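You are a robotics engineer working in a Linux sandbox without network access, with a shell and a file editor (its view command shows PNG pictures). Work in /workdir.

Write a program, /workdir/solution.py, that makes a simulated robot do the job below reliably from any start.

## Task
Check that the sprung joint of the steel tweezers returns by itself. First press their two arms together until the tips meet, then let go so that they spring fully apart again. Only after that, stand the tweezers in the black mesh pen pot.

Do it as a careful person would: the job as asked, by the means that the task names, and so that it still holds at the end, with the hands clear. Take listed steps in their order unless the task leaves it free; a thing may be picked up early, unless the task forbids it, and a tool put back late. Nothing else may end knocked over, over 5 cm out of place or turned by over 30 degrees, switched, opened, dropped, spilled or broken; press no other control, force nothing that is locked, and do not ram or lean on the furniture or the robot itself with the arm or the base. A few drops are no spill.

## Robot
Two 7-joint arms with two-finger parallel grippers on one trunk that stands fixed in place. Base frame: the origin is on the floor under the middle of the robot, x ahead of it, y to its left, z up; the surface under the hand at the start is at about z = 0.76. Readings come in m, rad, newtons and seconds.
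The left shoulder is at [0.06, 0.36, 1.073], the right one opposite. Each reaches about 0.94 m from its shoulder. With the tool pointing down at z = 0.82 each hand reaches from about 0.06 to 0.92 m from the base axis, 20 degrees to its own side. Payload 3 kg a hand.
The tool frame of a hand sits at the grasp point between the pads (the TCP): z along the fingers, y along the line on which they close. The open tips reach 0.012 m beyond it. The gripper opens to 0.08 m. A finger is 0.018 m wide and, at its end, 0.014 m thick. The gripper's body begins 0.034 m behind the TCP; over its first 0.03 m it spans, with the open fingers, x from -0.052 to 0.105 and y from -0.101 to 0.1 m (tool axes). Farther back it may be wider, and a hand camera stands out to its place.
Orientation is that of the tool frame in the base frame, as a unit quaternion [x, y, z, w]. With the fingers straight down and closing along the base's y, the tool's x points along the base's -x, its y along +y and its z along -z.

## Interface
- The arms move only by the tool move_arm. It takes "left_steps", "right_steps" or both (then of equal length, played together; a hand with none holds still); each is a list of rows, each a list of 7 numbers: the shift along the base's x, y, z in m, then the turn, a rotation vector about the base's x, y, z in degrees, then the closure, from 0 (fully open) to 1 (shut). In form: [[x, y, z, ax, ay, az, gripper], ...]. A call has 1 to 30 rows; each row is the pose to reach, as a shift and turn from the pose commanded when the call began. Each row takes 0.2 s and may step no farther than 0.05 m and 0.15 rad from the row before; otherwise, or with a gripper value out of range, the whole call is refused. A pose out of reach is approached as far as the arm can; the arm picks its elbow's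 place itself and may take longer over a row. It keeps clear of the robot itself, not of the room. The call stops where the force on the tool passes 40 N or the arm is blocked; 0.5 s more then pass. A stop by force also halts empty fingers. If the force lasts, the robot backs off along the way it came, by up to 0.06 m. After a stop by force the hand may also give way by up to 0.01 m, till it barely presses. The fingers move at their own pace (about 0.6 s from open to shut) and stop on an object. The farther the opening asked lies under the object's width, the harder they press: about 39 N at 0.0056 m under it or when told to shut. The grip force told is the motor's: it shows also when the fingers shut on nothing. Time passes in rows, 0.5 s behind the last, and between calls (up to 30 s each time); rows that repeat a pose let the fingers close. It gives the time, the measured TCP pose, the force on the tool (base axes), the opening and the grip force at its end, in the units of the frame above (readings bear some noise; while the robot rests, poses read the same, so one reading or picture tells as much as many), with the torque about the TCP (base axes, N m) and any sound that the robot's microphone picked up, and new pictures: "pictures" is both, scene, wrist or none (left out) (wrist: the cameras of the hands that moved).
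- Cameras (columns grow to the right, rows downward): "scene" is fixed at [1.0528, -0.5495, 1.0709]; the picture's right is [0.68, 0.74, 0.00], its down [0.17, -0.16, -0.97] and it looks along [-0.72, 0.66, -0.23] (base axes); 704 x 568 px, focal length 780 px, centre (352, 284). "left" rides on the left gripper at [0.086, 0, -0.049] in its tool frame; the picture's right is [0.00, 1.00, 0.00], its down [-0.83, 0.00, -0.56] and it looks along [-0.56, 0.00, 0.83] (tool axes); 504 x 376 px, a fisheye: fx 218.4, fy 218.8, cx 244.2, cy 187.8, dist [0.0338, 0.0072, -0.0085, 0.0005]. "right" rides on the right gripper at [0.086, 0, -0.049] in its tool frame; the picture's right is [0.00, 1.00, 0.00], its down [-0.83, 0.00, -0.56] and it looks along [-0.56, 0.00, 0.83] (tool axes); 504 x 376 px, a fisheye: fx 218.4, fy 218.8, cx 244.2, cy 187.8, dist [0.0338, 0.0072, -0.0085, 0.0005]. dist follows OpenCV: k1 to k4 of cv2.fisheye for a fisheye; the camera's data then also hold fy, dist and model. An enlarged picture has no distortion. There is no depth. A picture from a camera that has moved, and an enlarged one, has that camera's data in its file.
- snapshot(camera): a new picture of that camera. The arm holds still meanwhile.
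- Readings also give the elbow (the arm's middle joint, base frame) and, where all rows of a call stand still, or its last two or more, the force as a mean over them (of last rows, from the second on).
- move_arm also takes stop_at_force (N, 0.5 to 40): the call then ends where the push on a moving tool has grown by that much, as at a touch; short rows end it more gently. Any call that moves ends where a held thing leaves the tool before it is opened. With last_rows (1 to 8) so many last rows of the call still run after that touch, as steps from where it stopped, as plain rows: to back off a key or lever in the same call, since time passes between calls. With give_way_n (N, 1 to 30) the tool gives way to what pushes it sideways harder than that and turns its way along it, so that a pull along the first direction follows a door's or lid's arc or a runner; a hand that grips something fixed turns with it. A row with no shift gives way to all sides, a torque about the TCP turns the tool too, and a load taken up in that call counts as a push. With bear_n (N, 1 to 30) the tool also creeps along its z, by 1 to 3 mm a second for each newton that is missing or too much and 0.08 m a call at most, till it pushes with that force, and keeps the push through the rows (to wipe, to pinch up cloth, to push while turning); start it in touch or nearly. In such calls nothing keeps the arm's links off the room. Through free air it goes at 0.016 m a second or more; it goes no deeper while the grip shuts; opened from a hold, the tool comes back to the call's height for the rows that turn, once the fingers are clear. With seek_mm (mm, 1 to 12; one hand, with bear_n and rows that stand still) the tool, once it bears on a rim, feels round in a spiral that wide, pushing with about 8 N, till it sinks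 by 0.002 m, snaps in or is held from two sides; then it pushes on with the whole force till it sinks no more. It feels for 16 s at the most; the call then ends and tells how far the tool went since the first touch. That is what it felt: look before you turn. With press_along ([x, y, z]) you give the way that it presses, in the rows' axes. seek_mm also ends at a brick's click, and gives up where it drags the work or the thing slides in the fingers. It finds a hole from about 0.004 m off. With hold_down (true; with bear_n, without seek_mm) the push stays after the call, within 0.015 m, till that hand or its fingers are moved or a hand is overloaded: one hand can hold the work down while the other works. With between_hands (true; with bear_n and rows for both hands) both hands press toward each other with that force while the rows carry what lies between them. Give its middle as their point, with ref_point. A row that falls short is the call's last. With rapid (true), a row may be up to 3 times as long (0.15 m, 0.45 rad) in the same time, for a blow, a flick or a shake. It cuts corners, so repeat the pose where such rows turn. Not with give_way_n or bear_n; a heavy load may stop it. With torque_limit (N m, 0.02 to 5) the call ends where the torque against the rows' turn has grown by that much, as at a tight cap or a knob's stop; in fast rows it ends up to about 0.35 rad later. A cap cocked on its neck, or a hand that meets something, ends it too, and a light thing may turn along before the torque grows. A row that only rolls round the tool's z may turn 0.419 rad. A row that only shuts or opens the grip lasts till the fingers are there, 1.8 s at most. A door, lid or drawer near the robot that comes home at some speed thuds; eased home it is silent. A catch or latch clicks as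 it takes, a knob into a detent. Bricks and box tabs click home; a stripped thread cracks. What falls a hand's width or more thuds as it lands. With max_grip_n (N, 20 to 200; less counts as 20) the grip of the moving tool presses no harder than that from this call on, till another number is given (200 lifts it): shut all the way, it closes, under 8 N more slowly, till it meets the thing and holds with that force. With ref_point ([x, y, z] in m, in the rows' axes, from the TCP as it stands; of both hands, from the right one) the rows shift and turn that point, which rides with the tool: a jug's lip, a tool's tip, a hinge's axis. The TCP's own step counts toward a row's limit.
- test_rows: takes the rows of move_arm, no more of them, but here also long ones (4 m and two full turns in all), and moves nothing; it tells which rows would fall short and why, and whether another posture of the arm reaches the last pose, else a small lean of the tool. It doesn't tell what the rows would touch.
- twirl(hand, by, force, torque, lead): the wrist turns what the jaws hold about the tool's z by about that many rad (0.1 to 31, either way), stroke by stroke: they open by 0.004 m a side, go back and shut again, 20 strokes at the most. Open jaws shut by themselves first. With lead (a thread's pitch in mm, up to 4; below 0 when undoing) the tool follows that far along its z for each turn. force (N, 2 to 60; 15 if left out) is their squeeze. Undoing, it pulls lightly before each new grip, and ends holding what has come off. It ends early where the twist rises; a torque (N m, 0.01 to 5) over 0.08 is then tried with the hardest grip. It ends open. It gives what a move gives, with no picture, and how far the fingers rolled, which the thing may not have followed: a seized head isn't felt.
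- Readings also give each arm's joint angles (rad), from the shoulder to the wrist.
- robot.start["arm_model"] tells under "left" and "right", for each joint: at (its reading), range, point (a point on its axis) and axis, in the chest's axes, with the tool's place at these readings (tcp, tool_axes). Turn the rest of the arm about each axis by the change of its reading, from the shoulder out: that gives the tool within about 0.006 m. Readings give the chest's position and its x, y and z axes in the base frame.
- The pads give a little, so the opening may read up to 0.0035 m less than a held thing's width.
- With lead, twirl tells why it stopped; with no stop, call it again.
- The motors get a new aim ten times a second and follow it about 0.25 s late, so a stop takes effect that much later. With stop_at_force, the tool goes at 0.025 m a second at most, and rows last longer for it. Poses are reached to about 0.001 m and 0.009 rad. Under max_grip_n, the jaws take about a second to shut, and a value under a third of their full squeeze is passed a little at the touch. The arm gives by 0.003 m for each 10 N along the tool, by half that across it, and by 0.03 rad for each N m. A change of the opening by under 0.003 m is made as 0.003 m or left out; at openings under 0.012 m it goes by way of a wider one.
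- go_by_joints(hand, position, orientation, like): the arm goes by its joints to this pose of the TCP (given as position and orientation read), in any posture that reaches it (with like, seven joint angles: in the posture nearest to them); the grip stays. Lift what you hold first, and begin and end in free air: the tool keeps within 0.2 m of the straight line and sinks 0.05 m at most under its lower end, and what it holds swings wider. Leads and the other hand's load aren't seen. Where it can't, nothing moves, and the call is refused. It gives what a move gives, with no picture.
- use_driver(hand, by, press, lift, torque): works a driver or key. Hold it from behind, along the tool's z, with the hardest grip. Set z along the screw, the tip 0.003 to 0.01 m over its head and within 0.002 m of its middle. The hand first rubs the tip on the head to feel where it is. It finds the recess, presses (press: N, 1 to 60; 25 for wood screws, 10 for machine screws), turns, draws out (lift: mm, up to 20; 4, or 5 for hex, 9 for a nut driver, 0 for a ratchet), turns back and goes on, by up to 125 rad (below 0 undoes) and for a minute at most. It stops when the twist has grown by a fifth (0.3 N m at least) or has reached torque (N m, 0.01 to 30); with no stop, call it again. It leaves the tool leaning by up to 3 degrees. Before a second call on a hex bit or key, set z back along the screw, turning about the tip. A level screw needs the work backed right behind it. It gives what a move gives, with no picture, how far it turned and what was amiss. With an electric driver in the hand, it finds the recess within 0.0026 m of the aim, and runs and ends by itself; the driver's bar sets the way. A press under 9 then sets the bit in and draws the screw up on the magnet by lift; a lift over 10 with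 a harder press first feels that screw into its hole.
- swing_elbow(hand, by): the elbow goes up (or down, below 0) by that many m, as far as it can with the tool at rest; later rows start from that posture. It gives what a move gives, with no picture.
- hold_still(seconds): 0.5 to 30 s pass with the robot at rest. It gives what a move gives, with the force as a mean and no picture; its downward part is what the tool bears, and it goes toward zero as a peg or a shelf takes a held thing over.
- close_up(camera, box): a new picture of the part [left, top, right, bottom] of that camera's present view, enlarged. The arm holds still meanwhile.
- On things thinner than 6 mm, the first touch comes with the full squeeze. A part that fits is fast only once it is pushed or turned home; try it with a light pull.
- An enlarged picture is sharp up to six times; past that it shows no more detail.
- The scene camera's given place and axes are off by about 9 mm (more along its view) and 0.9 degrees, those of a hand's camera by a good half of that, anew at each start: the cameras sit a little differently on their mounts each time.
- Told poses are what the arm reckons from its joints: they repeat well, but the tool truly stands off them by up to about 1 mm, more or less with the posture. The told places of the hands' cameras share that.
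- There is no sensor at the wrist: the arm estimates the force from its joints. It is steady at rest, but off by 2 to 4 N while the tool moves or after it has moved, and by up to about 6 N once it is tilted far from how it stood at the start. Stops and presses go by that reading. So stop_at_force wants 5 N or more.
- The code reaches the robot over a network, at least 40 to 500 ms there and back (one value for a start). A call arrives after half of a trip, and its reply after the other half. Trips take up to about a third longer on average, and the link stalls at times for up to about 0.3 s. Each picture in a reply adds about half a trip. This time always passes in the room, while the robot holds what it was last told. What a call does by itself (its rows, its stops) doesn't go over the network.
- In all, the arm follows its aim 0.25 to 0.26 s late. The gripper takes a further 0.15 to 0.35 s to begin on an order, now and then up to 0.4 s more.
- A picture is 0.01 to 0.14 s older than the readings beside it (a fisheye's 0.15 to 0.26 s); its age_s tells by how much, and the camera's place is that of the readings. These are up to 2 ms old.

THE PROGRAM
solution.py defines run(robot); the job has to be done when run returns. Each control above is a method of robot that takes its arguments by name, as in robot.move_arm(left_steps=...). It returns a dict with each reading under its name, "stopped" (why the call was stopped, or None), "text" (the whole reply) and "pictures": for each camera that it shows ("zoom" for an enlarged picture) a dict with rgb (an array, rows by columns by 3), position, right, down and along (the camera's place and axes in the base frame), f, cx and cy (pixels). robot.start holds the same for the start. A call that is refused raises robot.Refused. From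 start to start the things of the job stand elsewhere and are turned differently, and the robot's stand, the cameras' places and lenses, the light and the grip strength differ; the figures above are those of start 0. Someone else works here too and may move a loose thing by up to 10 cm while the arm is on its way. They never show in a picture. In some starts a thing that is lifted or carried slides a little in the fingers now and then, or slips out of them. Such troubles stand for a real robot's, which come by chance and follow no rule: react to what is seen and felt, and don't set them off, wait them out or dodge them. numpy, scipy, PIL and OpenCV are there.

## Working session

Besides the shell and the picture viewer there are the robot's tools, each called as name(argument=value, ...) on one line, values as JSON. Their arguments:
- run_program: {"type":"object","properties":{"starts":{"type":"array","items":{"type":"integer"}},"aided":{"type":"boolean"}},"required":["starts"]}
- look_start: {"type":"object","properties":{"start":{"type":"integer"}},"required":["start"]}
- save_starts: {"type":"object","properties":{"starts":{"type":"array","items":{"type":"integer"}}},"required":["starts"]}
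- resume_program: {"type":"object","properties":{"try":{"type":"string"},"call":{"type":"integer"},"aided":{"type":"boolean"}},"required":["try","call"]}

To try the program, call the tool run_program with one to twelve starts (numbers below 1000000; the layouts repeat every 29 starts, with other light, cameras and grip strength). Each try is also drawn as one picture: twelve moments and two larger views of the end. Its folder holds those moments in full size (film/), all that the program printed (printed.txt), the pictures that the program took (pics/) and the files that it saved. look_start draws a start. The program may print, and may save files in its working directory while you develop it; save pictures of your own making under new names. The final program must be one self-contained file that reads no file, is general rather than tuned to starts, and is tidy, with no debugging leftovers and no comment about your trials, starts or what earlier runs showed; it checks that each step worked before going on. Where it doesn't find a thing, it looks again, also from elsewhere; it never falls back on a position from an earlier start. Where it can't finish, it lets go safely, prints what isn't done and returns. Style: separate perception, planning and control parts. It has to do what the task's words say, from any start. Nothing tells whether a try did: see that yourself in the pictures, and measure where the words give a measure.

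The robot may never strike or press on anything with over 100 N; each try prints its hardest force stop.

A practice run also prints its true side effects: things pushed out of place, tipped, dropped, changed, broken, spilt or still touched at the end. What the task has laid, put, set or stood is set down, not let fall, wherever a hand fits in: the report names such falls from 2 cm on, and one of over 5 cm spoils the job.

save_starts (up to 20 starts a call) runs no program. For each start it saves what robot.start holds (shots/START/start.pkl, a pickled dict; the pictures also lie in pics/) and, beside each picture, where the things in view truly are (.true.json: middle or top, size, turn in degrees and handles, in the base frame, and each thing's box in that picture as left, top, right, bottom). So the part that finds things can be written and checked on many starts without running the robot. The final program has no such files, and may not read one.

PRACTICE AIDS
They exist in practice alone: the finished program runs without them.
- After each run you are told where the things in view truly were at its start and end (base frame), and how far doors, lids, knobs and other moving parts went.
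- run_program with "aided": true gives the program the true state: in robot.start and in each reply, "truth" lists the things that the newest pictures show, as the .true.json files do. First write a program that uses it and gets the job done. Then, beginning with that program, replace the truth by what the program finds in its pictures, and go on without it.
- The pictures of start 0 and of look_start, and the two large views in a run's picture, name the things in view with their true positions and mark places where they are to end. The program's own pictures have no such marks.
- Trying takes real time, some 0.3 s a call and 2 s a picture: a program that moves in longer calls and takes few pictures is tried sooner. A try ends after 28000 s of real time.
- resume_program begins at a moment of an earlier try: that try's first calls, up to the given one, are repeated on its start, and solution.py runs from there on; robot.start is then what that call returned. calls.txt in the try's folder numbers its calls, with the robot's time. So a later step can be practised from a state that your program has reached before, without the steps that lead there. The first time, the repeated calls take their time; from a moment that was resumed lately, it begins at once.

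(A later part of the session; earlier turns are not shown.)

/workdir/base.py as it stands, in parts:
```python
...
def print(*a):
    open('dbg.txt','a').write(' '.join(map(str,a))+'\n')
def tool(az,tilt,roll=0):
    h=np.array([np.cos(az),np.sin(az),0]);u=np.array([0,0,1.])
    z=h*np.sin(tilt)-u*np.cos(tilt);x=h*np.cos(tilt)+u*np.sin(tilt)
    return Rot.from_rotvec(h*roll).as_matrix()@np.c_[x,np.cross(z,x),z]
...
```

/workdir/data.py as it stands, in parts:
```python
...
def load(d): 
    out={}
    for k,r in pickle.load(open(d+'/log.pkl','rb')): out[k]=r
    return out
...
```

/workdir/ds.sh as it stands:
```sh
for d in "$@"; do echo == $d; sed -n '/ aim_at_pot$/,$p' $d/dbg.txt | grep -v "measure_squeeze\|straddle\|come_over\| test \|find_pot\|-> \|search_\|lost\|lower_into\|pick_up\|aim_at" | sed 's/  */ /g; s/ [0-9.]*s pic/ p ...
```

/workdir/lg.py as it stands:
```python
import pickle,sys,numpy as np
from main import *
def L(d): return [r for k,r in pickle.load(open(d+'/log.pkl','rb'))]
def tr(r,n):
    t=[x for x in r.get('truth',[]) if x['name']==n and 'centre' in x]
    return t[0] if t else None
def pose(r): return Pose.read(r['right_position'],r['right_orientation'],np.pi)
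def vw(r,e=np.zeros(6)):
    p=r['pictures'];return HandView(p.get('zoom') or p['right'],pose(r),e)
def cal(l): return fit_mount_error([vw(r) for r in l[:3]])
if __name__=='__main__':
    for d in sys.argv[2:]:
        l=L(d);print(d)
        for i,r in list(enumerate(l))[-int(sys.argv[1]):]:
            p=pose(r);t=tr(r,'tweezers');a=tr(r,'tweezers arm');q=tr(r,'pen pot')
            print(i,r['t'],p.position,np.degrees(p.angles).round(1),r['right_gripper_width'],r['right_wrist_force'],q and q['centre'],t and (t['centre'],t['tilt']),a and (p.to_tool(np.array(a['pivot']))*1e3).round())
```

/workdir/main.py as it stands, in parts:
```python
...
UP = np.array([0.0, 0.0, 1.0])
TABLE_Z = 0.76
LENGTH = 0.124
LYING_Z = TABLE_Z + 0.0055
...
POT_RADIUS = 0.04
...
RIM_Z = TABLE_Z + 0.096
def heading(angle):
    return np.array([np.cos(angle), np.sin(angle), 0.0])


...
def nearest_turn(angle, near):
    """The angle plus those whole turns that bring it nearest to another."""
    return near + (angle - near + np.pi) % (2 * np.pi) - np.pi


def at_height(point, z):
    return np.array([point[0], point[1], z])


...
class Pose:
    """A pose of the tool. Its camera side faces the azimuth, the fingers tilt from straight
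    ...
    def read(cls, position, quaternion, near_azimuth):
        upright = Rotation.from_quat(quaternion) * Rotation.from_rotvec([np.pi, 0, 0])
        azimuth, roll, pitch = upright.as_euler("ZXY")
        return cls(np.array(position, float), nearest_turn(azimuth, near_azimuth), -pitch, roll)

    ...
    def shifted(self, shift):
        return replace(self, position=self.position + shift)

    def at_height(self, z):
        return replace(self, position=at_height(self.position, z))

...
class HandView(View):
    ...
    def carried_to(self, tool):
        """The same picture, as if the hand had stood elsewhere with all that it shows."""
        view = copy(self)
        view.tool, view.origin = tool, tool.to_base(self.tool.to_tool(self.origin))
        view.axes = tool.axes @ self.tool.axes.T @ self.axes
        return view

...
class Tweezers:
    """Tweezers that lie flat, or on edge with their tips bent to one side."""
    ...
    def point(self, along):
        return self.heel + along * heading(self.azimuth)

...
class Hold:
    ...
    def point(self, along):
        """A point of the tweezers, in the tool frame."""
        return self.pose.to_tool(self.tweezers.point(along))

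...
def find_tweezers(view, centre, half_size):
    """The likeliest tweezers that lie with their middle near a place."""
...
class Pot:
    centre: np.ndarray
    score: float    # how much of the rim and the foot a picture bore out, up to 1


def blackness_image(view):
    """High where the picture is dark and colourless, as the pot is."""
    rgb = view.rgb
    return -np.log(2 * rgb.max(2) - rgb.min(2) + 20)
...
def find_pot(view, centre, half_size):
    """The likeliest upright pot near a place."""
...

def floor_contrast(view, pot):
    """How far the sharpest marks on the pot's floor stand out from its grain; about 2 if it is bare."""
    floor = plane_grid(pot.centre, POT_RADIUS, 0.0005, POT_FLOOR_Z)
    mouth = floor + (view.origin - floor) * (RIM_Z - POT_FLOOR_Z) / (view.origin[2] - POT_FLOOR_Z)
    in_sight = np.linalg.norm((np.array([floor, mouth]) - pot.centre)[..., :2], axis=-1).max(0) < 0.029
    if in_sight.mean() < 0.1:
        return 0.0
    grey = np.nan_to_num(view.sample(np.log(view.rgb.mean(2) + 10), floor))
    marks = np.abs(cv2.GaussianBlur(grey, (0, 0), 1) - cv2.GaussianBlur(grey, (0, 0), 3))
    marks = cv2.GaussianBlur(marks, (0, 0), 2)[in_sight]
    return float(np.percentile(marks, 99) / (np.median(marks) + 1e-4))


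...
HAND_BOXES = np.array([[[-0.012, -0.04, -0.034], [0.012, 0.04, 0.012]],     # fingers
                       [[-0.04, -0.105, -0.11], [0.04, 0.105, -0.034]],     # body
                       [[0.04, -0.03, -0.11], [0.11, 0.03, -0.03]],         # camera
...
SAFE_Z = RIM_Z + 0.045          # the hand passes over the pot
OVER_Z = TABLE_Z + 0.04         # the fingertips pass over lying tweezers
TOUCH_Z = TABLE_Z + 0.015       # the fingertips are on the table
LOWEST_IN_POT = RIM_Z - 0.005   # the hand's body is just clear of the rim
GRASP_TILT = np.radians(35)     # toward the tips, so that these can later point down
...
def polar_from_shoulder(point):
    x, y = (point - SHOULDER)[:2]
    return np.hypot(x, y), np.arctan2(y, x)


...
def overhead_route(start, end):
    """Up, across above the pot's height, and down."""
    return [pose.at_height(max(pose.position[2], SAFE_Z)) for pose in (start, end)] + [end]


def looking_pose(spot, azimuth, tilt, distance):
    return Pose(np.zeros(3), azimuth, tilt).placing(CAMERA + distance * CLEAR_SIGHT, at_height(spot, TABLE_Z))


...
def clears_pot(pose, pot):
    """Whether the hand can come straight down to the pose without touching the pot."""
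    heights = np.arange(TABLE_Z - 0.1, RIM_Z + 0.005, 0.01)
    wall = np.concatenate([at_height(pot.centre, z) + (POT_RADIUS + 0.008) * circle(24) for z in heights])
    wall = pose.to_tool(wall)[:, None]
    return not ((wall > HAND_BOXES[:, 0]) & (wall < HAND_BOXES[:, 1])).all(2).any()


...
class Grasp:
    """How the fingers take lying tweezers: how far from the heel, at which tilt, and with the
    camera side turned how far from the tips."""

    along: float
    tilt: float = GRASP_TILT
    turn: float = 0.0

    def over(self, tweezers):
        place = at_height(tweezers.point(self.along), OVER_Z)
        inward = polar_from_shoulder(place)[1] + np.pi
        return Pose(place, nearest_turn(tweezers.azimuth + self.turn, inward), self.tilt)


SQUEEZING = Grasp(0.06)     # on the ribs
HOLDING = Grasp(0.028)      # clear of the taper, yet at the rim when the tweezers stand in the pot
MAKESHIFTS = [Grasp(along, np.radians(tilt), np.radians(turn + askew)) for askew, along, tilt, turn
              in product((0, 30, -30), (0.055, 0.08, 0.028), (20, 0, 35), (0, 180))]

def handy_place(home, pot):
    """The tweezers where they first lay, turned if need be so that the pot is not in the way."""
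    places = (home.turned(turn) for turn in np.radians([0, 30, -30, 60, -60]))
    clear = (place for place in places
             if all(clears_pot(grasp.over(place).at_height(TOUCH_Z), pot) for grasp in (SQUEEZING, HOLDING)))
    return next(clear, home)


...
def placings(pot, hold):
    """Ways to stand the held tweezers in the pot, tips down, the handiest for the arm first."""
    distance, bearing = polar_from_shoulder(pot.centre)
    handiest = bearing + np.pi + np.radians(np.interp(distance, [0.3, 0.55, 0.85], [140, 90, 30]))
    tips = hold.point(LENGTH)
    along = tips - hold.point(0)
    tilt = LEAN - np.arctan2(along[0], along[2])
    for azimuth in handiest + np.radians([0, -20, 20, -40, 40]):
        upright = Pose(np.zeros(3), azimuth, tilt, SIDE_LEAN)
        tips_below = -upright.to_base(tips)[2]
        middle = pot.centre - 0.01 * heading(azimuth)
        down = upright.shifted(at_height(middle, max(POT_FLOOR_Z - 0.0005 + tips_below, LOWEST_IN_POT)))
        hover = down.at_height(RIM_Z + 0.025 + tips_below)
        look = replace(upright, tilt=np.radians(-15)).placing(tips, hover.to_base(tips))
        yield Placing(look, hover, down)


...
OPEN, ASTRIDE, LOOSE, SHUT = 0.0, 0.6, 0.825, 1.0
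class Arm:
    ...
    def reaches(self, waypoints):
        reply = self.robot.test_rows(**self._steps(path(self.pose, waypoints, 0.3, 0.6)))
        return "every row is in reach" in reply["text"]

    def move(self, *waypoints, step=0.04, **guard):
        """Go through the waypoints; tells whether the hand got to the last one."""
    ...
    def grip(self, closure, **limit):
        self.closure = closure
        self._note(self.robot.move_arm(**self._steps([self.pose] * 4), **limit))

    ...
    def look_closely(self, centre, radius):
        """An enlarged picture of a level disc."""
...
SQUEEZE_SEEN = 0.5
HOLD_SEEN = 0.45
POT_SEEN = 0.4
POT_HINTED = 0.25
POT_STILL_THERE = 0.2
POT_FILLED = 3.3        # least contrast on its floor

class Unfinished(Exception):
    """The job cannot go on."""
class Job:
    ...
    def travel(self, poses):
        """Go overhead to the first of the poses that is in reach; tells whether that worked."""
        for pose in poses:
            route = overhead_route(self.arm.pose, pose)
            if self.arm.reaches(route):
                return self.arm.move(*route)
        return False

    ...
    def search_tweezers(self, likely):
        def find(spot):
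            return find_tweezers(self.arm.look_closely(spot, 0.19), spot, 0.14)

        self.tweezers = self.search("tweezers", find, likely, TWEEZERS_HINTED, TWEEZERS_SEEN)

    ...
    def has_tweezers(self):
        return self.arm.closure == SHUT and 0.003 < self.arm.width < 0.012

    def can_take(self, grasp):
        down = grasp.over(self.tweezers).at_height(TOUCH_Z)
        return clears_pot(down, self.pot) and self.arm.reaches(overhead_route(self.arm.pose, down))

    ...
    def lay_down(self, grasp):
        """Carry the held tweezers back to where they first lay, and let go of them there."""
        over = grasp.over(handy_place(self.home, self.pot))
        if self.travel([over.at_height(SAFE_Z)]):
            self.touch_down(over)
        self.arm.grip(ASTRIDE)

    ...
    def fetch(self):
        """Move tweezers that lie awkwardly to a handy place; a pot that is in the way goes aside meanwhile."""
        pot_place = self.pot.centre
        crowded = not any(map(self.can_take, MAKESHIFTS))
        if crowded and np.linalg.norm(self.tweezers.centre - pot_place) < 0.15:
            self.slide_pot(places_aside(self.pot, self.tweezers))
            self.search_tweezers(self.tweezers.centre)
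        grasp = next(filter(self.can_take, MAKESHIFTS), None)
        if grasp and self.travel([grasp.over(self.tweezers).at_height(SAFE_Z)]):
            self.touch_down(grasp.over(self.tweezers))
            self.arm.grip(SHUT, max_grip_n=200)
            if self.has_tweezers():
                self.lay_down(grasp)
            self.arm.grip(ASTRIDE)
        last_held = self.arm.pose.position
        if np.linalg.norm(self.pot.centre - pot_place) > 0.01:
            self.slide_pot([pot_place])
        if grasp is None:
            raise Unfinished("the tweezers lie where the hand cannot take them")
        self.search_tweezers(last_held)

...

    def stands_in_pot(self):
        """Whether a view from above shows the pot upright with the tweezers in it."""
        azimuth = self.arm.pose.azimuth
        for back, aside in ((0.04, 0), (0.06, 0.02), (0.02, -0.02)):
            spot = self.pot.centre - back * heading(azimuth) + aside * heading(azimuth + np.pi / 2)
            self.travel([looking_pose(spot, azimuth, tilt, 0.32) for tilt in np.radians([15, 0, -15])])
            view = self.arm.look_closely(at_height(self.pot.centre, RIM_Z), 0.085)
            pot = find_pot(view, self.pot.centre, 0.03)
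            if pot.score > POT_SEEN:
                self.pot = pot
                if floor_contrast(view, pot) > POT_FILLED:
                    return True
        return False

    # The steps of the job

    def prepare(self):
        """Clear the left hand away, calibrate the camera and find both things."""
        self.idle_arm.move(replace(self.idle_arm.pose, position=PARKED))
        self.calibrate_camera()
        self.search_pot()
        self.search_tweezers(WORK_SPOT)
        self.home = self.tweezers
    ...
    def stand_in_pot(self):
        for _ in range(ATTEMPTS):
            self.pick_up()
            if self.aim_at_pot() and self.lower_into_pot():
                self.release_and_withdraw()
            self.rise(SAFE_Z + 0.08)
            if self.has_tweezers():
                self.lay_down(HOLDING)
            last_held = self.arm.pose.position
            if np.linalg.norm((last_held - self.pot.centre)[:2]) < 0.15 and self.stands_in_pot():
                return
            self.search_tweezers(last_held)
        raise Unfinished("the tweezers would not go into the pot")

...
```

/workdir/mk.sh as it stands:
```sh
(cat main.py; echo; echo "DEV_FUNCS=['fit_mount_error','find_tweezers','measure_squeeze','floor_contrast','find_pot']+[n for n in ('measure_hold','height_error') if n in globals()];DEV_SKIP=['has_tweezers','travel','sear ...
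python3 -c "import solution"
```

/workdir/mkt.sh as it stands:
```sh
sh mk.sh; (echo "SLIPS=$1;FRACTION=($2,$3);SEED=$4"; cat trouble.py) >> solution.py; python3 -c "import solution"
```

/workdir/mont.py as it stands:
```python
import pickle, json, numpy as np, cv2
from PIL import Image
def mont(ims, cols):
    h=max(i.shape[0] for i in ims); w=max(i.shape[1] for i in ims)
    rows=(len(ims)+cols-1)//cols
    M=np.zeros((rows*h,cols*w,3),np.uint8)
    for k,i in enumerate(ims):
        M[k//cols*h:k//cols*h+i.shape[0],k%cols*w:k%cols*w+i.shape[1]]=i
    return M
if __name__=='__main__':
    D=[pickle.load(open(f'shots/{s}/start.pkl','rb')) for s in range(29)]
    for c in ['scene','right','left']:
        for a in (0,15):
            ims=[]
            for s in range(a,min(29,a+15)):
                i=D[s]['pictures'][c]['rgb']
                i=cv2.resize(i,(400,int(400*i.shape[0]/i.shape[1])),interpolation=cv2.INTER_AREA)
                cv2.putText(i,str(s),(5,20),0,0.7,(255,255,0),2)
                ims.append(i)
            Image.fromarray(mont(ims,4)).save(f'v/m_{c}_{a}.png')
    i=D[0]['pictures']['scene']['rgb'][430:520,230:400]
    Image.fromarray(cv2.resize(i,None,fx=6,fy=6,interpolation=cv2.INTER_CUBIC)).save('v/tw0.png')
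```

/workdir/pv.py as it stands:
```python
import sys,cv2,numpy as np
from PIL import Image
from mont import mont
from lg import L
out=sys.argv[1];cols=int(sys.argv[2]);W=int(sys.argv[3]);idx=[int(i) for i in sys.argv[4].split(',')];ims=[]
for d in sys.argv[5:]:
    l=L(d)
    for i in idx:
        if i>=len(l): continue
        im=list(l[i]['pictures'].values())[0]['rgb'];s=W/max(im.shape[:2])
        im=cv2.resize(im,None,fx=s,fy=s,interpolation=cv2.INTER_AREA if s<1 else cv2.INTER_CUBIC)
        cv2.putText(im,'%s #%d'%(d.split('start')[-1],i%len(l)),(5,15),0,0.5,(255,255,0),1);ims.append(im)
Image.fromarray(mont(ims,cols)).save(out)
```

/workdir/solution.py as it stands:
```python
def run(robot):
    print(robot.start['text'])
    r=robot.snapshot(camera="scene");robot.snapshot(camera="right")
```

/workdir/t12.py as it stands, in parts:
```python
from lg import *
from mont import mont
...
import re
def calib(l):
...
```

```bash
cd /workdir && cp main.py main_v3.py && python3 - <<'E'
s=open('main.py').read()
def rep(a,b):
    global s
    assert s.count(a)==1,a
    s=s.replace(a,b)
rep('''    """How far the sharpest marks on the pot's floor stand out from its grain; about 2 if it is bare."""''',
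'''    """How far the sharpest marks on the pot's floor stand out from its grain; about 2 if it is bare.

    Only the floor's middle counts, since the wall casts a shadow on its border."""''')
rep('''    in_sight = np.linalg.norm((np.array([floor, mouth]) - pot.centre)[..., :2], axis=-1).max(0) < 0.029
    if in_sight.mean() < 0.1:
''','''    in_sight = (pot.distance(floor) < 0.025) & (pot.distance(mouth) < 0.029)
    if in_sight.mean() < 0.05:
''')
rep('''    score: float    # how much of the rim and the foot a picture bore out, up to 1
''','''    score: float    # how much of the rim and the foot a picture bore out, up to 1

    def distance(self, points):
        """How far points are from the pot's axis."""
        return np.linalg.norm((points - self.centre)[..., :2], axis=-1)
''')
rep('''[[-0.04, -0.105, -0.11], [0.04, 0.105, -0.034]],     # body''','''[[-0.052, -0.105, -0.11], [0.04, 0.105, -0.034]],    # body''')
rep('''    """How the fingers take lying tweezers: how far from the heel, at which tilt, and with the
    camera side turned how far from the tips."""

    along: float
    tilt: float = GRASP_TILT
    turn: float = 0.0

    def over(self, tweezers):
        place = at_height(tweezers.point(self.along), OVER_Z)
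        inward = polar_from_shoulder(place)[1] + np.pi
        return Pose(place, nearest_turn(tweezers.azimuth + self.turn, inward), self.tilt)
''','''    """How the fingers take lying tweezers: how far from the heel, at which tilt, with the camera
    side toward the tips or turned about, and how far askew."""

    along: float
    tilt: float = GRASP_TILT
    turn: float = 0.0
    askew: float = 0.0

    def over(self, tweezers):
        place = at_height(tweezers.point(self.along), OVER_Z)
        inward = polar_from_shoulder(place)[1] + np.pi
        return Pose(place, nearest_turn(tweezers.azimuth + self.turn + self.askew, inward), self.tilt)

    def spares(self, pot, tweezers):
        """Whether the hand stays clear of the pot, and so do the tweezers as the fingers swing them straight."""
        arms = np.linspace(0, LENGTH, 13)[:, None] - self.along
        swung = tweezers.point(self.along) + arms * heading(tweezers.azimuth + self.askew)
        if self.askew and pot.distance(swung).min() < POT_RADIUS + 0.02:
            return False
        return clears_pot(self.over(tweezers).at_height(TOUCH_Z), pot)
''')
rep('''MAKESHIFTS = [Grasp(along, np.radians(tilt), np.radians(turn + askew)) for askew, along, tilt, turn
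''','''MAKESHIFTS = [Grasp(along, *np.radians([tilt, turn, askew])) for askew, along, tilt, turn
''')
rep('''    clear = (place for place in places
             if all(clears_pot(grasp.over(place).at_height(TOUCH_Z), pot) for grasp in (SQUEEZING, HOLDING)))
    return next(clear, home)
''','''    return next((place for place in places if SQUEEZING.spares(pot, place) and HOLDING.spares(pot, place)), home)
''')
rep('''        return clears_pot(down, self.pot) and self.arm.reaches(overhead_route(self.arm.pose, down))''',
'''        return grasp.spares(self.pot, self.tweezers) and self.arm.reaches(overhead_route(self.arm.pose, down))''')
rep('''        over = grasp.over(handy_place(self.home, self.pot))''','''        over = replace(grasp, askew=0.0).over(handy_place(self.home, self.pot))''')
rep('''        if crowded and np.linalg.norm(self.tweezers.centre - pot_place) < 0.15:''','''        if crowded and self.pot.distance(self.tweezers.centre) < 0.15:''')
rep('''        if np.linalg.norm(self.pot.centre - pot_place) > 0.01:''','''        if self.pot.distance(pot_place) > 0.01:''')
rep('''            if np.linalg.norm((last_held - self.pot.centre)[:2]) < 0.15 and self.stands_in_pot():''','''            if self.pot.distance(last_held) < 0.15 and self.stands_in_pot():''')
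rep("POT_FILLED = 3.3 ","POT_FILLED = 3.4 ")
open('main.py','w').write(s)
E
awk 'length>120' main.py; python3 - <<'E'
import pickle
from main import *
D=pickle.load(open('/workdir/finals2.pkl','rb'))
D=[(d,V,Pot(p.centre,p.score),f) for d,V,p,f in D]
print([ [round(floor_contrast(v,p),1) for v in V] for d,V,p,f in D if f is None])
print([ round(floor_contrast(V[0],p),1) for d,V,p,f in D if f is False])
print([ round(floor_contrast(V[0],p),1) for d,V,p,f in D if f is True])
E
```

```text
[[8.8, 5.1], [4.7, 5.7], [10.3, 5.9], [10.8, 9.6], [5.3, 2.9], [9.2, 6.7], [6.0, 3.7], [4.7, 8.3], [7.1, 4.7], [5.2, 5.2], [8.1, 14.0], [7.2, 7.7], [9.5, 19.0], [6.8, 8.3], [9.8, 5.4], [4.7, 3.5], [11.4, 9.2], [9.5, 6.7], [6.3, 2.7], [2.1, 1.9], [4.3, 4.7], [2.1, 2.0]]
[1.8, 1.8, 1.7, 1.9, 1.9, 1.9, 2.2, 2.0, 1.8, 2.2, 2.2, 2.1, 2.1, 2.2, 2.1, 2.1, 2.1, 2.2, 2.2, 2.3, 2.4, 2.2, 2.4, 2.2, 2.4, 2.2, 2.6, 2.5, 2.4, 1.8, 0.0, 1.6, 2.0, 2.5, 2.4, 2.0, 2.5, 1.9]
[8.7, 11.3, 6.8, 6.9, 7.2, 2.8, 5.8]
```

```bash
cd /workdir && sh mkt.sh 3 0.35 0.85 7
```

```text
(no output)
```

run_program(starts=[6,22,27,14], aided=true)

```text
start 6: the program ran to its end; ended at 153 s after 118 calls; force stops 0; side effects: none; picture: runs/018_start6/film.png
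truly, at the start (base frame, m): tweezers arm middle [0.641, -0.066, 0.767], turned to -0.0 degrees (shut 0.0, open 4.0); tweezers middle [0.634, -0.056, 0.767], turned 0.0 degrees; pen pot top [0.572, 0.258, 0.764], turned 48.0 degrees; pen pot middle [0.572, 0.258, 0.809], turned 48.0 degrees; plywood disc middle [0.6, -0.25, 0.763], turned -50.0 degrees; hard rubber glue board middle [0.64, -0.06, 0.761], turned -88.0 degrees; plywood disc middle [0.73, -0.25, 0.763], turned -90.0 degrees; plastic grass tuft middle [0.727, 0.083, 0.769], turned -102.0 degrees; bulb tester switch middle [0.844, -0.24, 0.785], turned to -11.0 degrees (shut -11.0, open 11.0)
truly, at the end (base frame, m): tweezers arm middle [0.639, -0.065, 0.764], turned to -0.0 degrees (shut 0.0, open 4.0); tweezers middle [0.64, -0.057, 0.773], turned 82.0 degrees; pen pot top [0.572, 0.258, 0.764], turned 48.0 degrees; hard rubber glue board middle [0.64, -0.06, 0.761], turned -88.0 degrees; plywood disc middle [0.6, -0.25, 0.763], turned -50.0 degrees; plywood disc middle [0.73, -0.25, 0.763], turned -90.0 degrees; plastic grass tuft middle [0.727, 0.083, 0.769], turned -102.0 degrees; bulb tester switch middle [0.844, -0.24, 0.785], turned to -11.0 degrees (shut -11.0, open 11.0); glue gun switch middle [0.815, 0.108, 0.788], slid to -0.0 (shut 0.0, open 0.006); glue stick in the gun middle [0.874, 0.055, 0.774], slid to -0.0 (shut 0.0, open 0.045); glue gun middle [0.846, 0.12, 0.776], turned -90.0 degrees; glue gun trigger middle [0.856, 0.129, 0.776], turned to -0.0 degrees (shut 0.0, open 20.0); glue gun cord middle [0.879, 0.128, 0.774]; pen pot middle [0.572, 0.258, 0.809], turned 48.0 degrees; bulb tester cord middle [0.998, -0.262, 0.808]; glue gun plug middle [1.07, -0.03, 0.814],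 turned -90.0 degrees
truly, parts that move: tweezers arm turns from 0 (shut) to 4 (open) degrees: -0 at the start, -0 to 4.1 on the way, -0 at the end; bulb tester switch turns from -11 (shut) to 11 (open) degrees: -11 at the start, -11 to -11 on the way, -11 at the end; glue stick in the gun slides from 0 (shut) to 45 (open) mm: -0 at the start, -0 to -0 on the way, -0 at the end; glue gun trigger turns from 0 (shut) to 20 (open) degrees: -0 at the start, -0 to -0 on the way, -0 at the end; glue gun switch slides from 0 (shut) to 6 (open) mm: -0 at the start, -0 to -0 on the way, -0 at the end
Not done: stand the tweezers in the pot (the pot is out of reach).

start 22: the program ran to its end; ended at 474 s after 294 calls; force stops 0; side effects: none; picture: runs/018_start22/film.png
truly, at the start (base frame, m): tweezers arm middle [0.591, -0.066, 0.767], turned to -0.0 degrees (shut 0.0, open 4.0); tweezers middle [0.584, -0.056, 0.767], turned 0.0 degrees; pen pot top [0.226, 0.138, 0.764], turned 103.0 degrees; plywood disc middle [0.55, -0.25, 0.763], turned -50.0 degrees; plastic grass tuft middle [0.677, 0.083, 0.769], turned -102.0 degrees; plywood disc middle [0.68, -0.25, 0.763], turned -90.0 degrees; hard rubber glue board middle [0.59, -0.06, 0.761], turned -88.0 degrees; glue gun trigger middle [0.806, 0.129, 0.776], turned to -0.0 degrees (shut 0.0, open 20.0); glue gun middle [0.796, 0.12, 0.776], turned -90.0 degrees; glue gun cord middle [0.829, 0.128, 0.774]; glue stick in the gun middle [0.824, 0.055, 0.774], slid to -0.0 (shut 0.0, open 0.045); pen pot middle [0.226, 0.138, 0.809], turned 103.0 degrees; bulb tester switch middle [0.794, -0.24, 0.785], turned to -11.0 degrees (shut -11.0, open 11.0)
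truly, at the end (base frame, m): tweezers arm middle [0.217, 0.14, 0.825], turned to -0.0 degrees (shut 0.0, open 4.0); tweezers middle [0.215, 0.129, 0.819], turned 54.0 degrees; pen pot top [0.23, 0.135, 0.764], turned 118.0 degrees; pen pot middle [0.23, 0.135, 0.809], turned 118.0 degrees; wide craft stick middle [0.614, 0.613, 0.761], turned -23.0 degrees
truly, parts that move: tweezers arm turns from 0 (shut) to 4 (open) degrees: -0 at the start, -0 to 4.1 on the way, -0 at the end; glue gun trigger turns from 0 (shut) to 20 (open) degrees: -0 at the start, -0 to -0 on the way, -0 at the end; glue stick in the gun slides from 0 (shut) to 45 (open) mm: -0 at the start, -0 to -0 on the way, -0 at the end; bulb tester switch turns from -11 (shut) to 11 (open) degrees: -11 at the start, -11 to -11 on the way, -11 at the end; socket box switch turns from -11 (shut) to 11 (open) degrees: 11 at the start, 11 to 11 on the way, 11 at the end; glue gun switch slides from 0 (shut) to 6 (open) mm: -0 at the start, -0 to -0 on the way, -0 at the end
Done: the tips met and sprang apart, and the tweezers stand in the pot.

start 27: the program ran to its end; ended at 338 s after 199 calls; force stops 0; side effects: none; picture: runs/018_start27/film.png
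truly, at the start (base frame, m): tweezers arm middle [0.591, -0.166, 0.767], turned to -0.0 degrees (shut 0.0, open 4.0); tweezers middle [0.584, -0.156, 0.767], turned 0.0 degrees; pen pot top [0.502, 0.275, 0.764], turned 126.0 degrees; pen pot middle [0.502, 0.275, 0.809], turned 126.0 degrees; plastic grass tuft middle [0.677, -0.017, 0.769], turned -102.0 degrees; glue gun switch middle [0.765, 0.008, 0.788], slid to -0.0 (shut 0.0, open 0.006); glue gun trigger middle [0.806, 0.029, 0.776], turned to -0.0 degrees (shut 0.0, open 20.0); plywood disc middle [0.55, -0.35, 0.763], turned -50.0 degrees; glue gun middle [0.796, 0.02, 0.776], turned -90.0 degrees; glue gun cord middle [0.829, 0.028, 0.774]; hard rubber glue board middle [0.59, -0.16, 0.761], turned -88.0 degrees; glue stick in the gun middle [0.824, -0.045, 0.774], slid to -0.0 (shut 0.0, open 0.045); plywood disc middle [0.68, -0.35, 0.763], turned -90.0 degrees
truly, at the end (base frame, m): tweezers arm middle [0.499, 0.291, 0.835], turned to -0.0 degrees (shut 0.0, open 4.0); tweezers middle [0.498, 0.296, 0.824], turned -80.0 degrees; pen pot top [0.502, 0.275, 0.764], turned 126.0 degrees; pen pot middle [0.502, 0.275, 0.809], turned 126.0 degrees; wide craft stick middle [0.614, 0.513, 0.761], turned -23.0 degrees; plastic grass tuft middle [0.677, -0.017, 0.769], turned -102.0 degrees; glue gun switch middle [0.765, 0.008, 0.788], slid to -0.0 (shut 0.0, open 0.006); glue gun trigger middle [0.806, 0.029, 0.776], turned to -0.0 degrees (shut 0.0, open 20.0)
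truly, parts that move: tweezers arm turns from 0 (shut) to 4 (open) degrees: -0 at the start, -0 to 4.1 on the way, -0 at the end; glue gun switch slides from 0 (shut) to 6 (open) mm: -0 at the start, -0 to -0 on the way, -0 at the end; glue gun trigger turns from 0 (shut) to 20 (open) degrees: -0 at the start, -0 to -0 on the way, -0 at the end; glue stick in the gun slides from 0 (shut) to 45 (open) mm: -0 at the start, -0 to -0 on the way, -0 at the end; bulb tester switch turns from -11 (shut) to 11 (open) degrees: -11 at the start, -11 to -11 on the way, -11 at the end
Done: the tips met and sprang apart, and the tweezers stand in the pot.

start 14: the program ran to its end; ended at 168 s after 143 calls; force stops 0; side effects: none; picture: runs/018_start14/film.png
truly, at the start (base frame, m): tweezers arm middle [0.591, -0.166, 0.767], turned to -0.0 degrees (shut 0.0, open 4.0); tweezers middle [0.584, -0.156, 0.767], turned 0.0 degrees; pen pot top [0.318, -0.005, 0.764], turned 157.0 degrees; pen pot middle [0.318, -0.005, 0.809], turned 157.0 degrees; plywood disc middle [0.55, -0.35, 0.763], turned -50.0 degrees; plastic grass tuft middle [0.677, -0.017, 0.769], turned -102.0 degrees; plywood disc middle [0.68, -0.35, 0.763], turned -90.0 degrees; hard rubber glue board middle [0.59, -0.16, 0.761], turned -88.0 degrees; bulb tester switch middle [0.794, -0.34, 0.785], turned to -11.0 degrees (shut -11.0, open 11.0); glue gun trigger middle [0.806, 0.029, 0.776], turned to -0.0 degrees (shut 0.0, open 20.0); glue gun middle [0.796, 0.02, 0.776], turned -90.0 degrees; glue gun cord middle [0.829, 0.028, 0.774]; glue stick in the gun middle [0.824, -0.045, 0.774], slid to -0.0 (shut 0.0, open 0.045)
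truly, at the end (base frame, m): tweezers arm middle [0.307, -0.023, 0.859], turned to -0.0 degrees (shut 0.0, open 4.0); tweezers middle [0.313, -0.03, 0.868], turned -62.0 degrees; pen pot top [0.318, -0.005, 0.764], turned 157.0 degrees; pen pot middle [0.318, -0.005, 0.809], turned 157.0 degrees; hard rubber glue board middle [0.59, -0.16, 0.761], turned -88.0 degrees
truly, parts that move: tweezers arm turns from 0 (shut) to 4 (open) degrees: -0 at the start, -0 to 4.1 on the way, -0 at the end; bulb tester switch turns from -11 (shut) to 11 (open) degrees: -11 at the start, -11 to -11 on the way, -11 at the end; glue gun trigger turns from 0 (shut) to 20 (open) degrees: -0 at the start, -0 to -0 on the way, -0 at the end; glue stick in the gun slides from 0 (shut) to 45 (open) mm: -0 at the start, -0 to -0 on the way, -0 at the end; glue gun switch slides from 0 (shut) to 6 (open) mm: -0 at the start, -0 to -0 on the way, -0 at the end
Done: the tips met and sprang apart, and the tweezers stand in the pot.
```

```bash
cd /workdir && sed -n '/ aim_at_pot$/,$p' runs/018_start6/dbg.txt | cut -c1-170 | tail -32; sh ds.sh runs/018_start14; python3 pv.py v/a.png 3 450 -1 runs/018_start14 runs/018_start6
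```

```text
  96.5       truth tw [0.597, 0.138, 0.77] 100.0 90
  96.5     find_pot POT([571.1 257.9] sc0.67) 0.1s pic 18
  96.5     floor_contrast 1.888 0.0s pic 18
  96.5       test  row 2, 3 (row 2: the arm is stretched; short by 0.087 m and 0.279 rad; no clear p
  96.5       test  row 2, 3 (row 2: the arm is stretched; short by 0.024 m and 0.0 rad; no clear pos
  99.5     find_pot POT([569.1 256.2] sc0.56) 0.1s pic 19
  99.5     floor_contrast 0.000 0.0s pic 19
  99.5       test  row 2, 3 (row 2: the arm is stretched; short by 0.048 m and 0.244 rad; no clear p
 102.2     find_pot POT([572.6 255.9] sc0.70) 0.1s pic 20
 102.2     floor_contrast 1.603 0.0s pic 20
 102.2 stands_in_pot -> False
 102.2 search_tweezers [612.  214.8 981.3]
 102.2       test  row 2, 3 (row 2: the arm is stretched; short by 0.087 m and 0.506 rad; no clear p
 102.2       test  row 2, 3 (row 2: the arm is stretched; short by 0.09 m and 0.454 rad; no clear po
 102.2       test  row 2, 3, 4, 5 (row 2: the arm is stretched; short by 0.017 m and 0.314 rad; no c
 105.5     find_tweezers TW([606.1  91. ] az101.0 lie0 sc0.73 sq0.00) 1.1s pic 21
 105.5 pick_up
 105.5 straddle G(0.028 35 0)
 105.5 come_over G(0.028 35 0)
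 114.1     find_tweezers TW([607.3  75.4] az100.0 lie0 sc1.01 sq0.00) 0.9s pic 22
 117.1     find_tweezers TW([607.1  76.6] az100.0 lie0 sc1.01 sq0.00) 0.9s pic 23
 123.2     find_tweezers TW([606.9  78.8] az99.9 lie0 sc1.00 sq0.00) 0.4s pic 24
 131.1     measure_squeeze TW([606.7  77. ] az100.1 lie0 sc1.01 sq0.00) 0.0s pic 25
 133.5     measure_squeeze TW([606.5  79. ] az100.1 lie0 sc0.78 sq0.00) 0.0s pic 26
 135.9 aim_at_pot
 135.9       test  row 6 (row 6: the arm is stretched; short by 0.01 m and 0.122 rad; another postur
 135.9       test  row 5 (row 5: the arm is stretched; short by 0.007 m and 0.07 rad; another postur
 135.9       test  row 6 (row 6: the arm is stretched; short by 0.011 m and 0.175 rad; another postu
 135.9       test  row 4 (row 4: the arm is stretched; short by 0.017 m and 0.175 rad; another postu
 135.9       test  row 7, 8 (row 7: the arm is stretched; short by 0.01 m and 0.175 rad; another pos
 135.9 let_go_safely
 135.9 lay_down G(0.028 35 0)
== runs/018_start14
 119.6 TROUBLE slip at [0.4389, -0.0985, 0.9345]
 129.6 truth tw [0.437, -0.101, 0.77] -164.0 91
 129.6  TW([496.8 -89.9] az191.0 lie0 sc0.84 ) p 28
 135.1  TW([498.3 -89.4] az190.9 lie0 sc0.95 ) p 29
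 141.0  TW([499.1 -89.1] az191.3 lie0 sc1.00 ) p 30
 153.1 TROUBLE slip at [0.2768, 0.0024, 0.9586]
 162.1 stands_in_pot
 164.4 truth tw [0.313, -0.03, 0.868] -62.0 88
 164.4 floor_contrast 2.418 p 33
 166.2 floor_contrast 1.899 p 34
 168.2 floor_contrast 9.541 p 35
```

View /workdir/v/a.png

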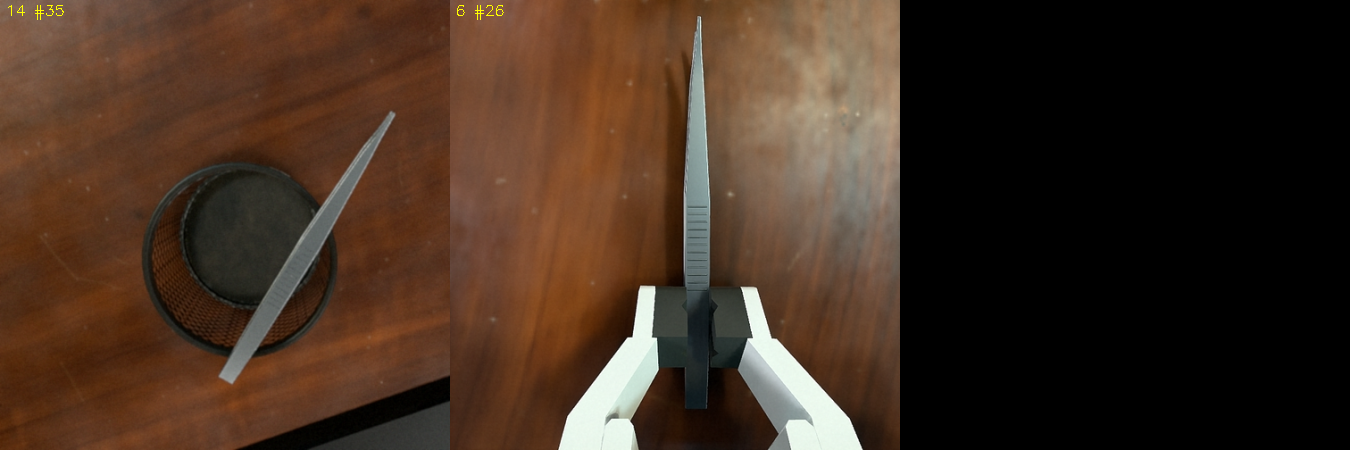

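```bash
cd /workdir && cat > t23.py <<'E'
from t12 import *
import pickle
D=pickle.load(open('finals2.pkl','rb'))
def sc(v,c): return find_tweezers(v.carried_to(v.tool.shifted((TABLE_Z-RIM_Z)*UP)),c,0.05)
print([[round(sc(v,p.centre).score,2) for v in V] for d,V,p,f in D if f is not False])
print([round(sc(V[0],p.centre).score,2) for d,V,p,f in D if f is False])
l=L('runs/018_start14');e=calib(l)[0];print(e.tolist())
for i in (33,34,35):
    v=vw(l[i],e);t=sc(v,np.array([0.318,-0.005,0.76]));print(t,t.centre,find_pot(v,np.array([0.318,-0.005,0.76]),0.03))
print(tr(l[35],'tweezers'))
E
python3 t23.py; tail -14 runs/018_start14/calls.txt | tr '\n' ';'; grep -m1 -A3 'search_tweezers' runs/018_start14/dbg.txt
```

```text
[[0.3, 0.23], [0.45, 0.36], [0.34, 0.42], [0.54, 0.55], [0.2, 0.56], [0.54, 0.41], [0.17, 0.18], [0.16, 0.28], [0.19, 0.47], [0.35, 0.39], [0.19, 0.3], [0.22, 0.19], [0.24, 0.35], [0.26, 0.3], [0.18, 0.2], [0.18, 0.2], [0.17, 0.17], [0.2, 0.18], [0.22, 0.26], [0.51, 0.57], [0.21, 0.18], [0.59, 0.56], [0.21], [0.23], [0.17], [0.21], [0.15], [0.59], [0.5]]
[0.11, 0.11, 0.18, 0.19, 0.2, 0.14, 0.15, 0.2, 0.16, 0.17, 0.16, 0.16, 0.56, 0.54, 0.54, 0.65, 0.67, 0.34, 0.2, 0.62, 0.21, 0.18, 0.19, 0.19, 0.18, 0.19, 0.16, 0.19, 0.16, 0.27, 0.21, 0.26, 0.18, 0.18, 0.18, 0.48, 0.15, 0.5]
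[0.001853178368792351, -0.0023442057173217244, 0.0012577733862497468, 0.0029775178932182774, -0.0038561842130907, -0.002810865103261852]
Tweezers(heel=array([0.27609168, 0.01876727, 0.7655    ]), azimuth=np.float64(5.3695046560827056), lie=0, score=0.9817552950849033, squeeze=np.float64(0.0)) [ 0.31396349 -0.03032168  0.7655    ] Pot(centre=array([ 0.318495  , -0.00533275,  0.76      ]), score=0.7122225165367126)
Tweezers(heel=array([0.27611779, 0.02013558, 0.7655    ]), azimuth=np.float64(5.368628148320063), lie=0, score=0.9671785129703656, squeeze=np.float64(0.0)) [ 0.31394656 -0.02898655  0.7655    ] Pot(centre=array([ 0.31923275, -0.0039    ,  0.76      ]), score=0.6806972026824951)
Tweezers(heel=array([0.27651087, 0.0186605 , 0.7655    ]), azimuth=np.float64(5.368265203057422), lie=0, score=0.9786653017610006, squeeze=np.float64(0.0)) [ 0.31432181 -0.03047536  0.7655    ] Pot(centre=array([ 0.31856725, -0.00466725,  0.76      ]), score=0.6799381971359253)
{'name': 'tweezers', 'centre': [0.313, -0.03, 0.868], 'size': [0.011, 0.124, 0.008], 'yaw': -62.0, 'tilt': 88, 'foot_top_z': [0.852, 0.884]}
130 153.2 s test_rows;131 158.4 s move_arm;132 159.4 s move_arm;133 161.0 s move_arm;134 162.1 s move_arm;135 162.2 s test_rows;136 164.4 s move_arm;137 164.5 s close_up;138 164.8 s test_rows;139 166.2 s move_arm;140 166.3 s close_up;141 166.6 s test_rows;142 168.2 s move_arm;143 168.3 s close_up;  42.2 search_tweezers [ 600. -150.  760.]
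  45.3     find_tweezers TW([ 581.2 -218.2] az82.7 lie1 sc0.89 sq0.00) 1.2s pic 13
  45.3 correct_camera_height
  45.3 come_over G(0.028 35 0)
```

```bash
cd /workdir && python3 - <<'E'
s=open('main.py').read()
def rep(a,b):
    global s
    assert s.count(a)==1,a
    s=s.replace(a,b)
rep('''def floor_contrast(view, pot):''','''def find_on_rim(view, pot):
    """The likeliest tweezers that lie across the pot's rim, told as if they lay on the table below."""
    return find_tweezers(view.carried_to(view.tool.shifted((TABLE_Z - RIM_Z) * UP)), pot.centre, 0.05)


def floor_contrast(view, pot):''')
rep('''    for azimuth in handiest + np.radians([0, -20, 20, -40, 40]):
''','''    for look_tilt, azimuth in product(np.radians([-15, -28]), handiest + np.radians([0, -20, 20, -40, 40])):
''')
rep("look = replace(upright, tilt=np.radians(-15)).placing","look = replace(upright, tilt=look_tilt).placing")
rep('''LOWEST_IN_POT =''','''ON_RIM_Z = RIM_Z + 0.018        # the fingertips are just above the rim
LOWEST_IN_POT =''')
rep('''HOLD_SEEN = 0.45
''','''HOLD_SEEN = 0.45
ON_RIM_SEEN = 0.8
''')
a=s.index('    def stands_in_pot(self):');b=s.index('    # The steps of the job')
s=s[:a]+'''    def views_into_pot(self):
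        """Views from above that show the pot upright, each from a slightly different place."""
        azimuth = self.arm.pose.azimuth
        for back, aside in ((0.04, 0), (0.06, 0.02), (0.02, -0.02)):
            spot = self.pot.centre - back * heading(azimuth) + aside * heading(azimuth + np.pi / 2)
            self.travel([looking_pose(spot, azimuth, tilt, 0.32) for tilt in np.radians([15, 0, -15])])
            view = self.arm.look_closely(at_height(self.pot.centre, RIM_Z), 0.085)
            pot = find_pot(view, self.pot.centre, 0.03)
            if pot.score > POT_SEEN:
                self.pot = pot
                yield view

    def take_off_rim(self, tweezers):
        """Lift tweezers that have fallen across the pot's rim, and lay them on the table."""
        self.arm.grip(ASTRIDE)
        for grasp in MAKESHIFTS:
            down = grasp.over(tweezers).at_height(ON_RIM_Z)
            if not grasp.askew and self.travel([down.at_height(SAFE_Z)]):
                self.arm.move(down, step=0.003, stop_at_force=6)
                self.arm.grip(SHUT, max_grip_n=200)
                if self.has_tweezers():
                    self.lay_down(grasp)
                    return
                break
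        raise Unfinished("the tweezers lie across the rim and cannot be taken off")

    def check_outcome(self):
        """Tells whether the tweezers stand in the pot; if they do not, finds them again."""
        last_held = self.arm.pose.position
        for view in self.views_into_pot() if self.pot.distance(last_held) < 0.15 else ():
            on_rim = find_on_rim(view, self.pot)
            if on_rim.score > ON_RIM_SEEN:
                self.take_off_rim(on_rim)
                last_held = self.arm.pose.position
                break
            if floor_contrast(view, self.pot) > POT_FILLED:
                return True
        self.search_tweezers(last_held)
        return False

'''+s[b:]
rep('''            last_held = self.arm.pose.position
            if self.pot.distance(last_held) < 0.15 and self.stands_in_pot():
                return
            self.search_tweezers(last_held)
''','''            if self.check_outcome():
                return
''')
open('main.py','w').write(s)
E
awk 'length>120' main.py; cat mk.sh; sh mk.sh; cat >> solution.py <<'E'

def _rim(robot):
    robot.start=dict(robot.start);robot.start['pictures']={**robot.snapshot(camera='right')['pictures'],**robot.snapshot(camera='left')['pictures']}
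    job=Job(robot);job.arm.closure=SHUT
    job.arm.pose=replace(job.arm.pose,azimuth=nearest_turn(job.arm.pose.azimuth,np.radians(300)))
    job.arm.mount_error=np.array([0.001853, -0.002344, 0.001258, 0.002978, -0.003856, -0.002811])
    job.pot=Pot(np.array([0.318,-0.005,0.76]),1);job.home=Tweezers(np.array([0.5812,-0.2182,LYING_Z]),np.radians(82.7),1)
    print(job.check_outcome());job.stand_in_pot();print('ok')
_run=_rim
E
python3 -c "
from lg import *
l=L('runs/018_start14');print(np.degrees(pose(l[33]).angles))"
```

```text
(cat main.py; echo; echo "DEV_FUNCS=['fit_mount_error','find_tweezers','measure_squeeze','floor_contrast','find_pot']+[n for n in ('measure_hold','height_error') if n in globals()];DEV_SKIP=['has_tweezers','travel','search','read_squeeze','see_tweezers','rise','can_take','plan_placing','touch_down','confirm_pot','confirm_hold','release_and_withdraw']"; cat devlog.py) > solution.py
python3 -c "import solution"
[3.39118634e+02 1.49041012e+01 2.93972734e-01]
```

resume_program(try="runs/018_start14", call=134, aided=true)

```text
start 14: the program ran to its end; ended at 253 s after 51 calls; force stops 0; side effects: none; picture: runs/019_start14/film.png
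truly, at the start (base frame, m): tweezers arm middle [0.591, -0.166, 0.767], turned to -0.0 degrees (shut 0.0, open 4.0); tweezers middle [0.584, -0.156, 0.767], turned 0.0 degrees; pen pot top [0.318, -0.005, 0.764], turned 157.0 degrees; pen pot middle [0.318, -0.005, 0.809], turned 157.0 degrees; plywood disc middle [0.55, -0.35, 0.763], turned -50.0 degrees; plastic grass tuft middle [0.677, -0.017, 0.769], turned -102.0 degrees; plywood disc middle [0.68, -0.35, 0.763], turned -90.0 degrees; hard rubber glue board middle [0.59, -0.16, 0.761], turned -88.0 degrees; bulb tester switch middle [0.794, -0.34, 0.785], turned to -11.0 degrees (shut -11.0, open 11.0); glue gun trigger middle [0.806, 0.029, 0.776], turned to -0.0 degrees (shut 0.0, open 20.0); glue gun middle [0.796, 0.02, 0.776], turned -90.0 degrees; glue gun cord middle [0.829, 0.028, 0.774]; glue stick in the gun middle [0.824, -0.045, 0.774], slid to -0.0 (shut 0.0, open 0.045)
truly, at the end (base frame, m): tweezers arm middle [0.292, 0.002, 0.831], turned to -0.0 degrees (shut 0.0, open 4.0); tweezers middle [0.302, -0.001, 0.825], turned 168.0 degrees; pen pot top [0.318, -0.005, 0.764], turned 157.0 degrees; pen pot middle [0.318, -0.005, 0.809], turned 157.0 degrees; hard rubber glue board middle [0.59, -0.16, 0.761], turned -88.0 degrees
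truly, parts that move: tweezers arm turns from 0 (shut) to 4 (open) degrees: -0 at the start, -0 to 4.1 on the way, -0 at the end; bulb tester switch turns from -11 (shut) to 11 (open) degrees: -11 at the start, -11 to -11 on the way, -11 at the end; glue gun trigger turns from 0 (shut) to 20 (open) degrees: -0 at the start, -0 to -0 on the way, -0 at the end; glue stick in the gun slides from 0 (shut) to 45 (open) mm: -0 at the start, -0 to -0 on the way, -0 at the end; glue gun switch slides from 0 (shut) to 6 (open) mm: -0 at the start, -0 to -0 on the way, -0 at the end
False
ok
```

```bash
cd /workdir && cp main.py main_v4.py && sh mkt.sh 2 0.3 0.9 11
```

```text
(no output)
```

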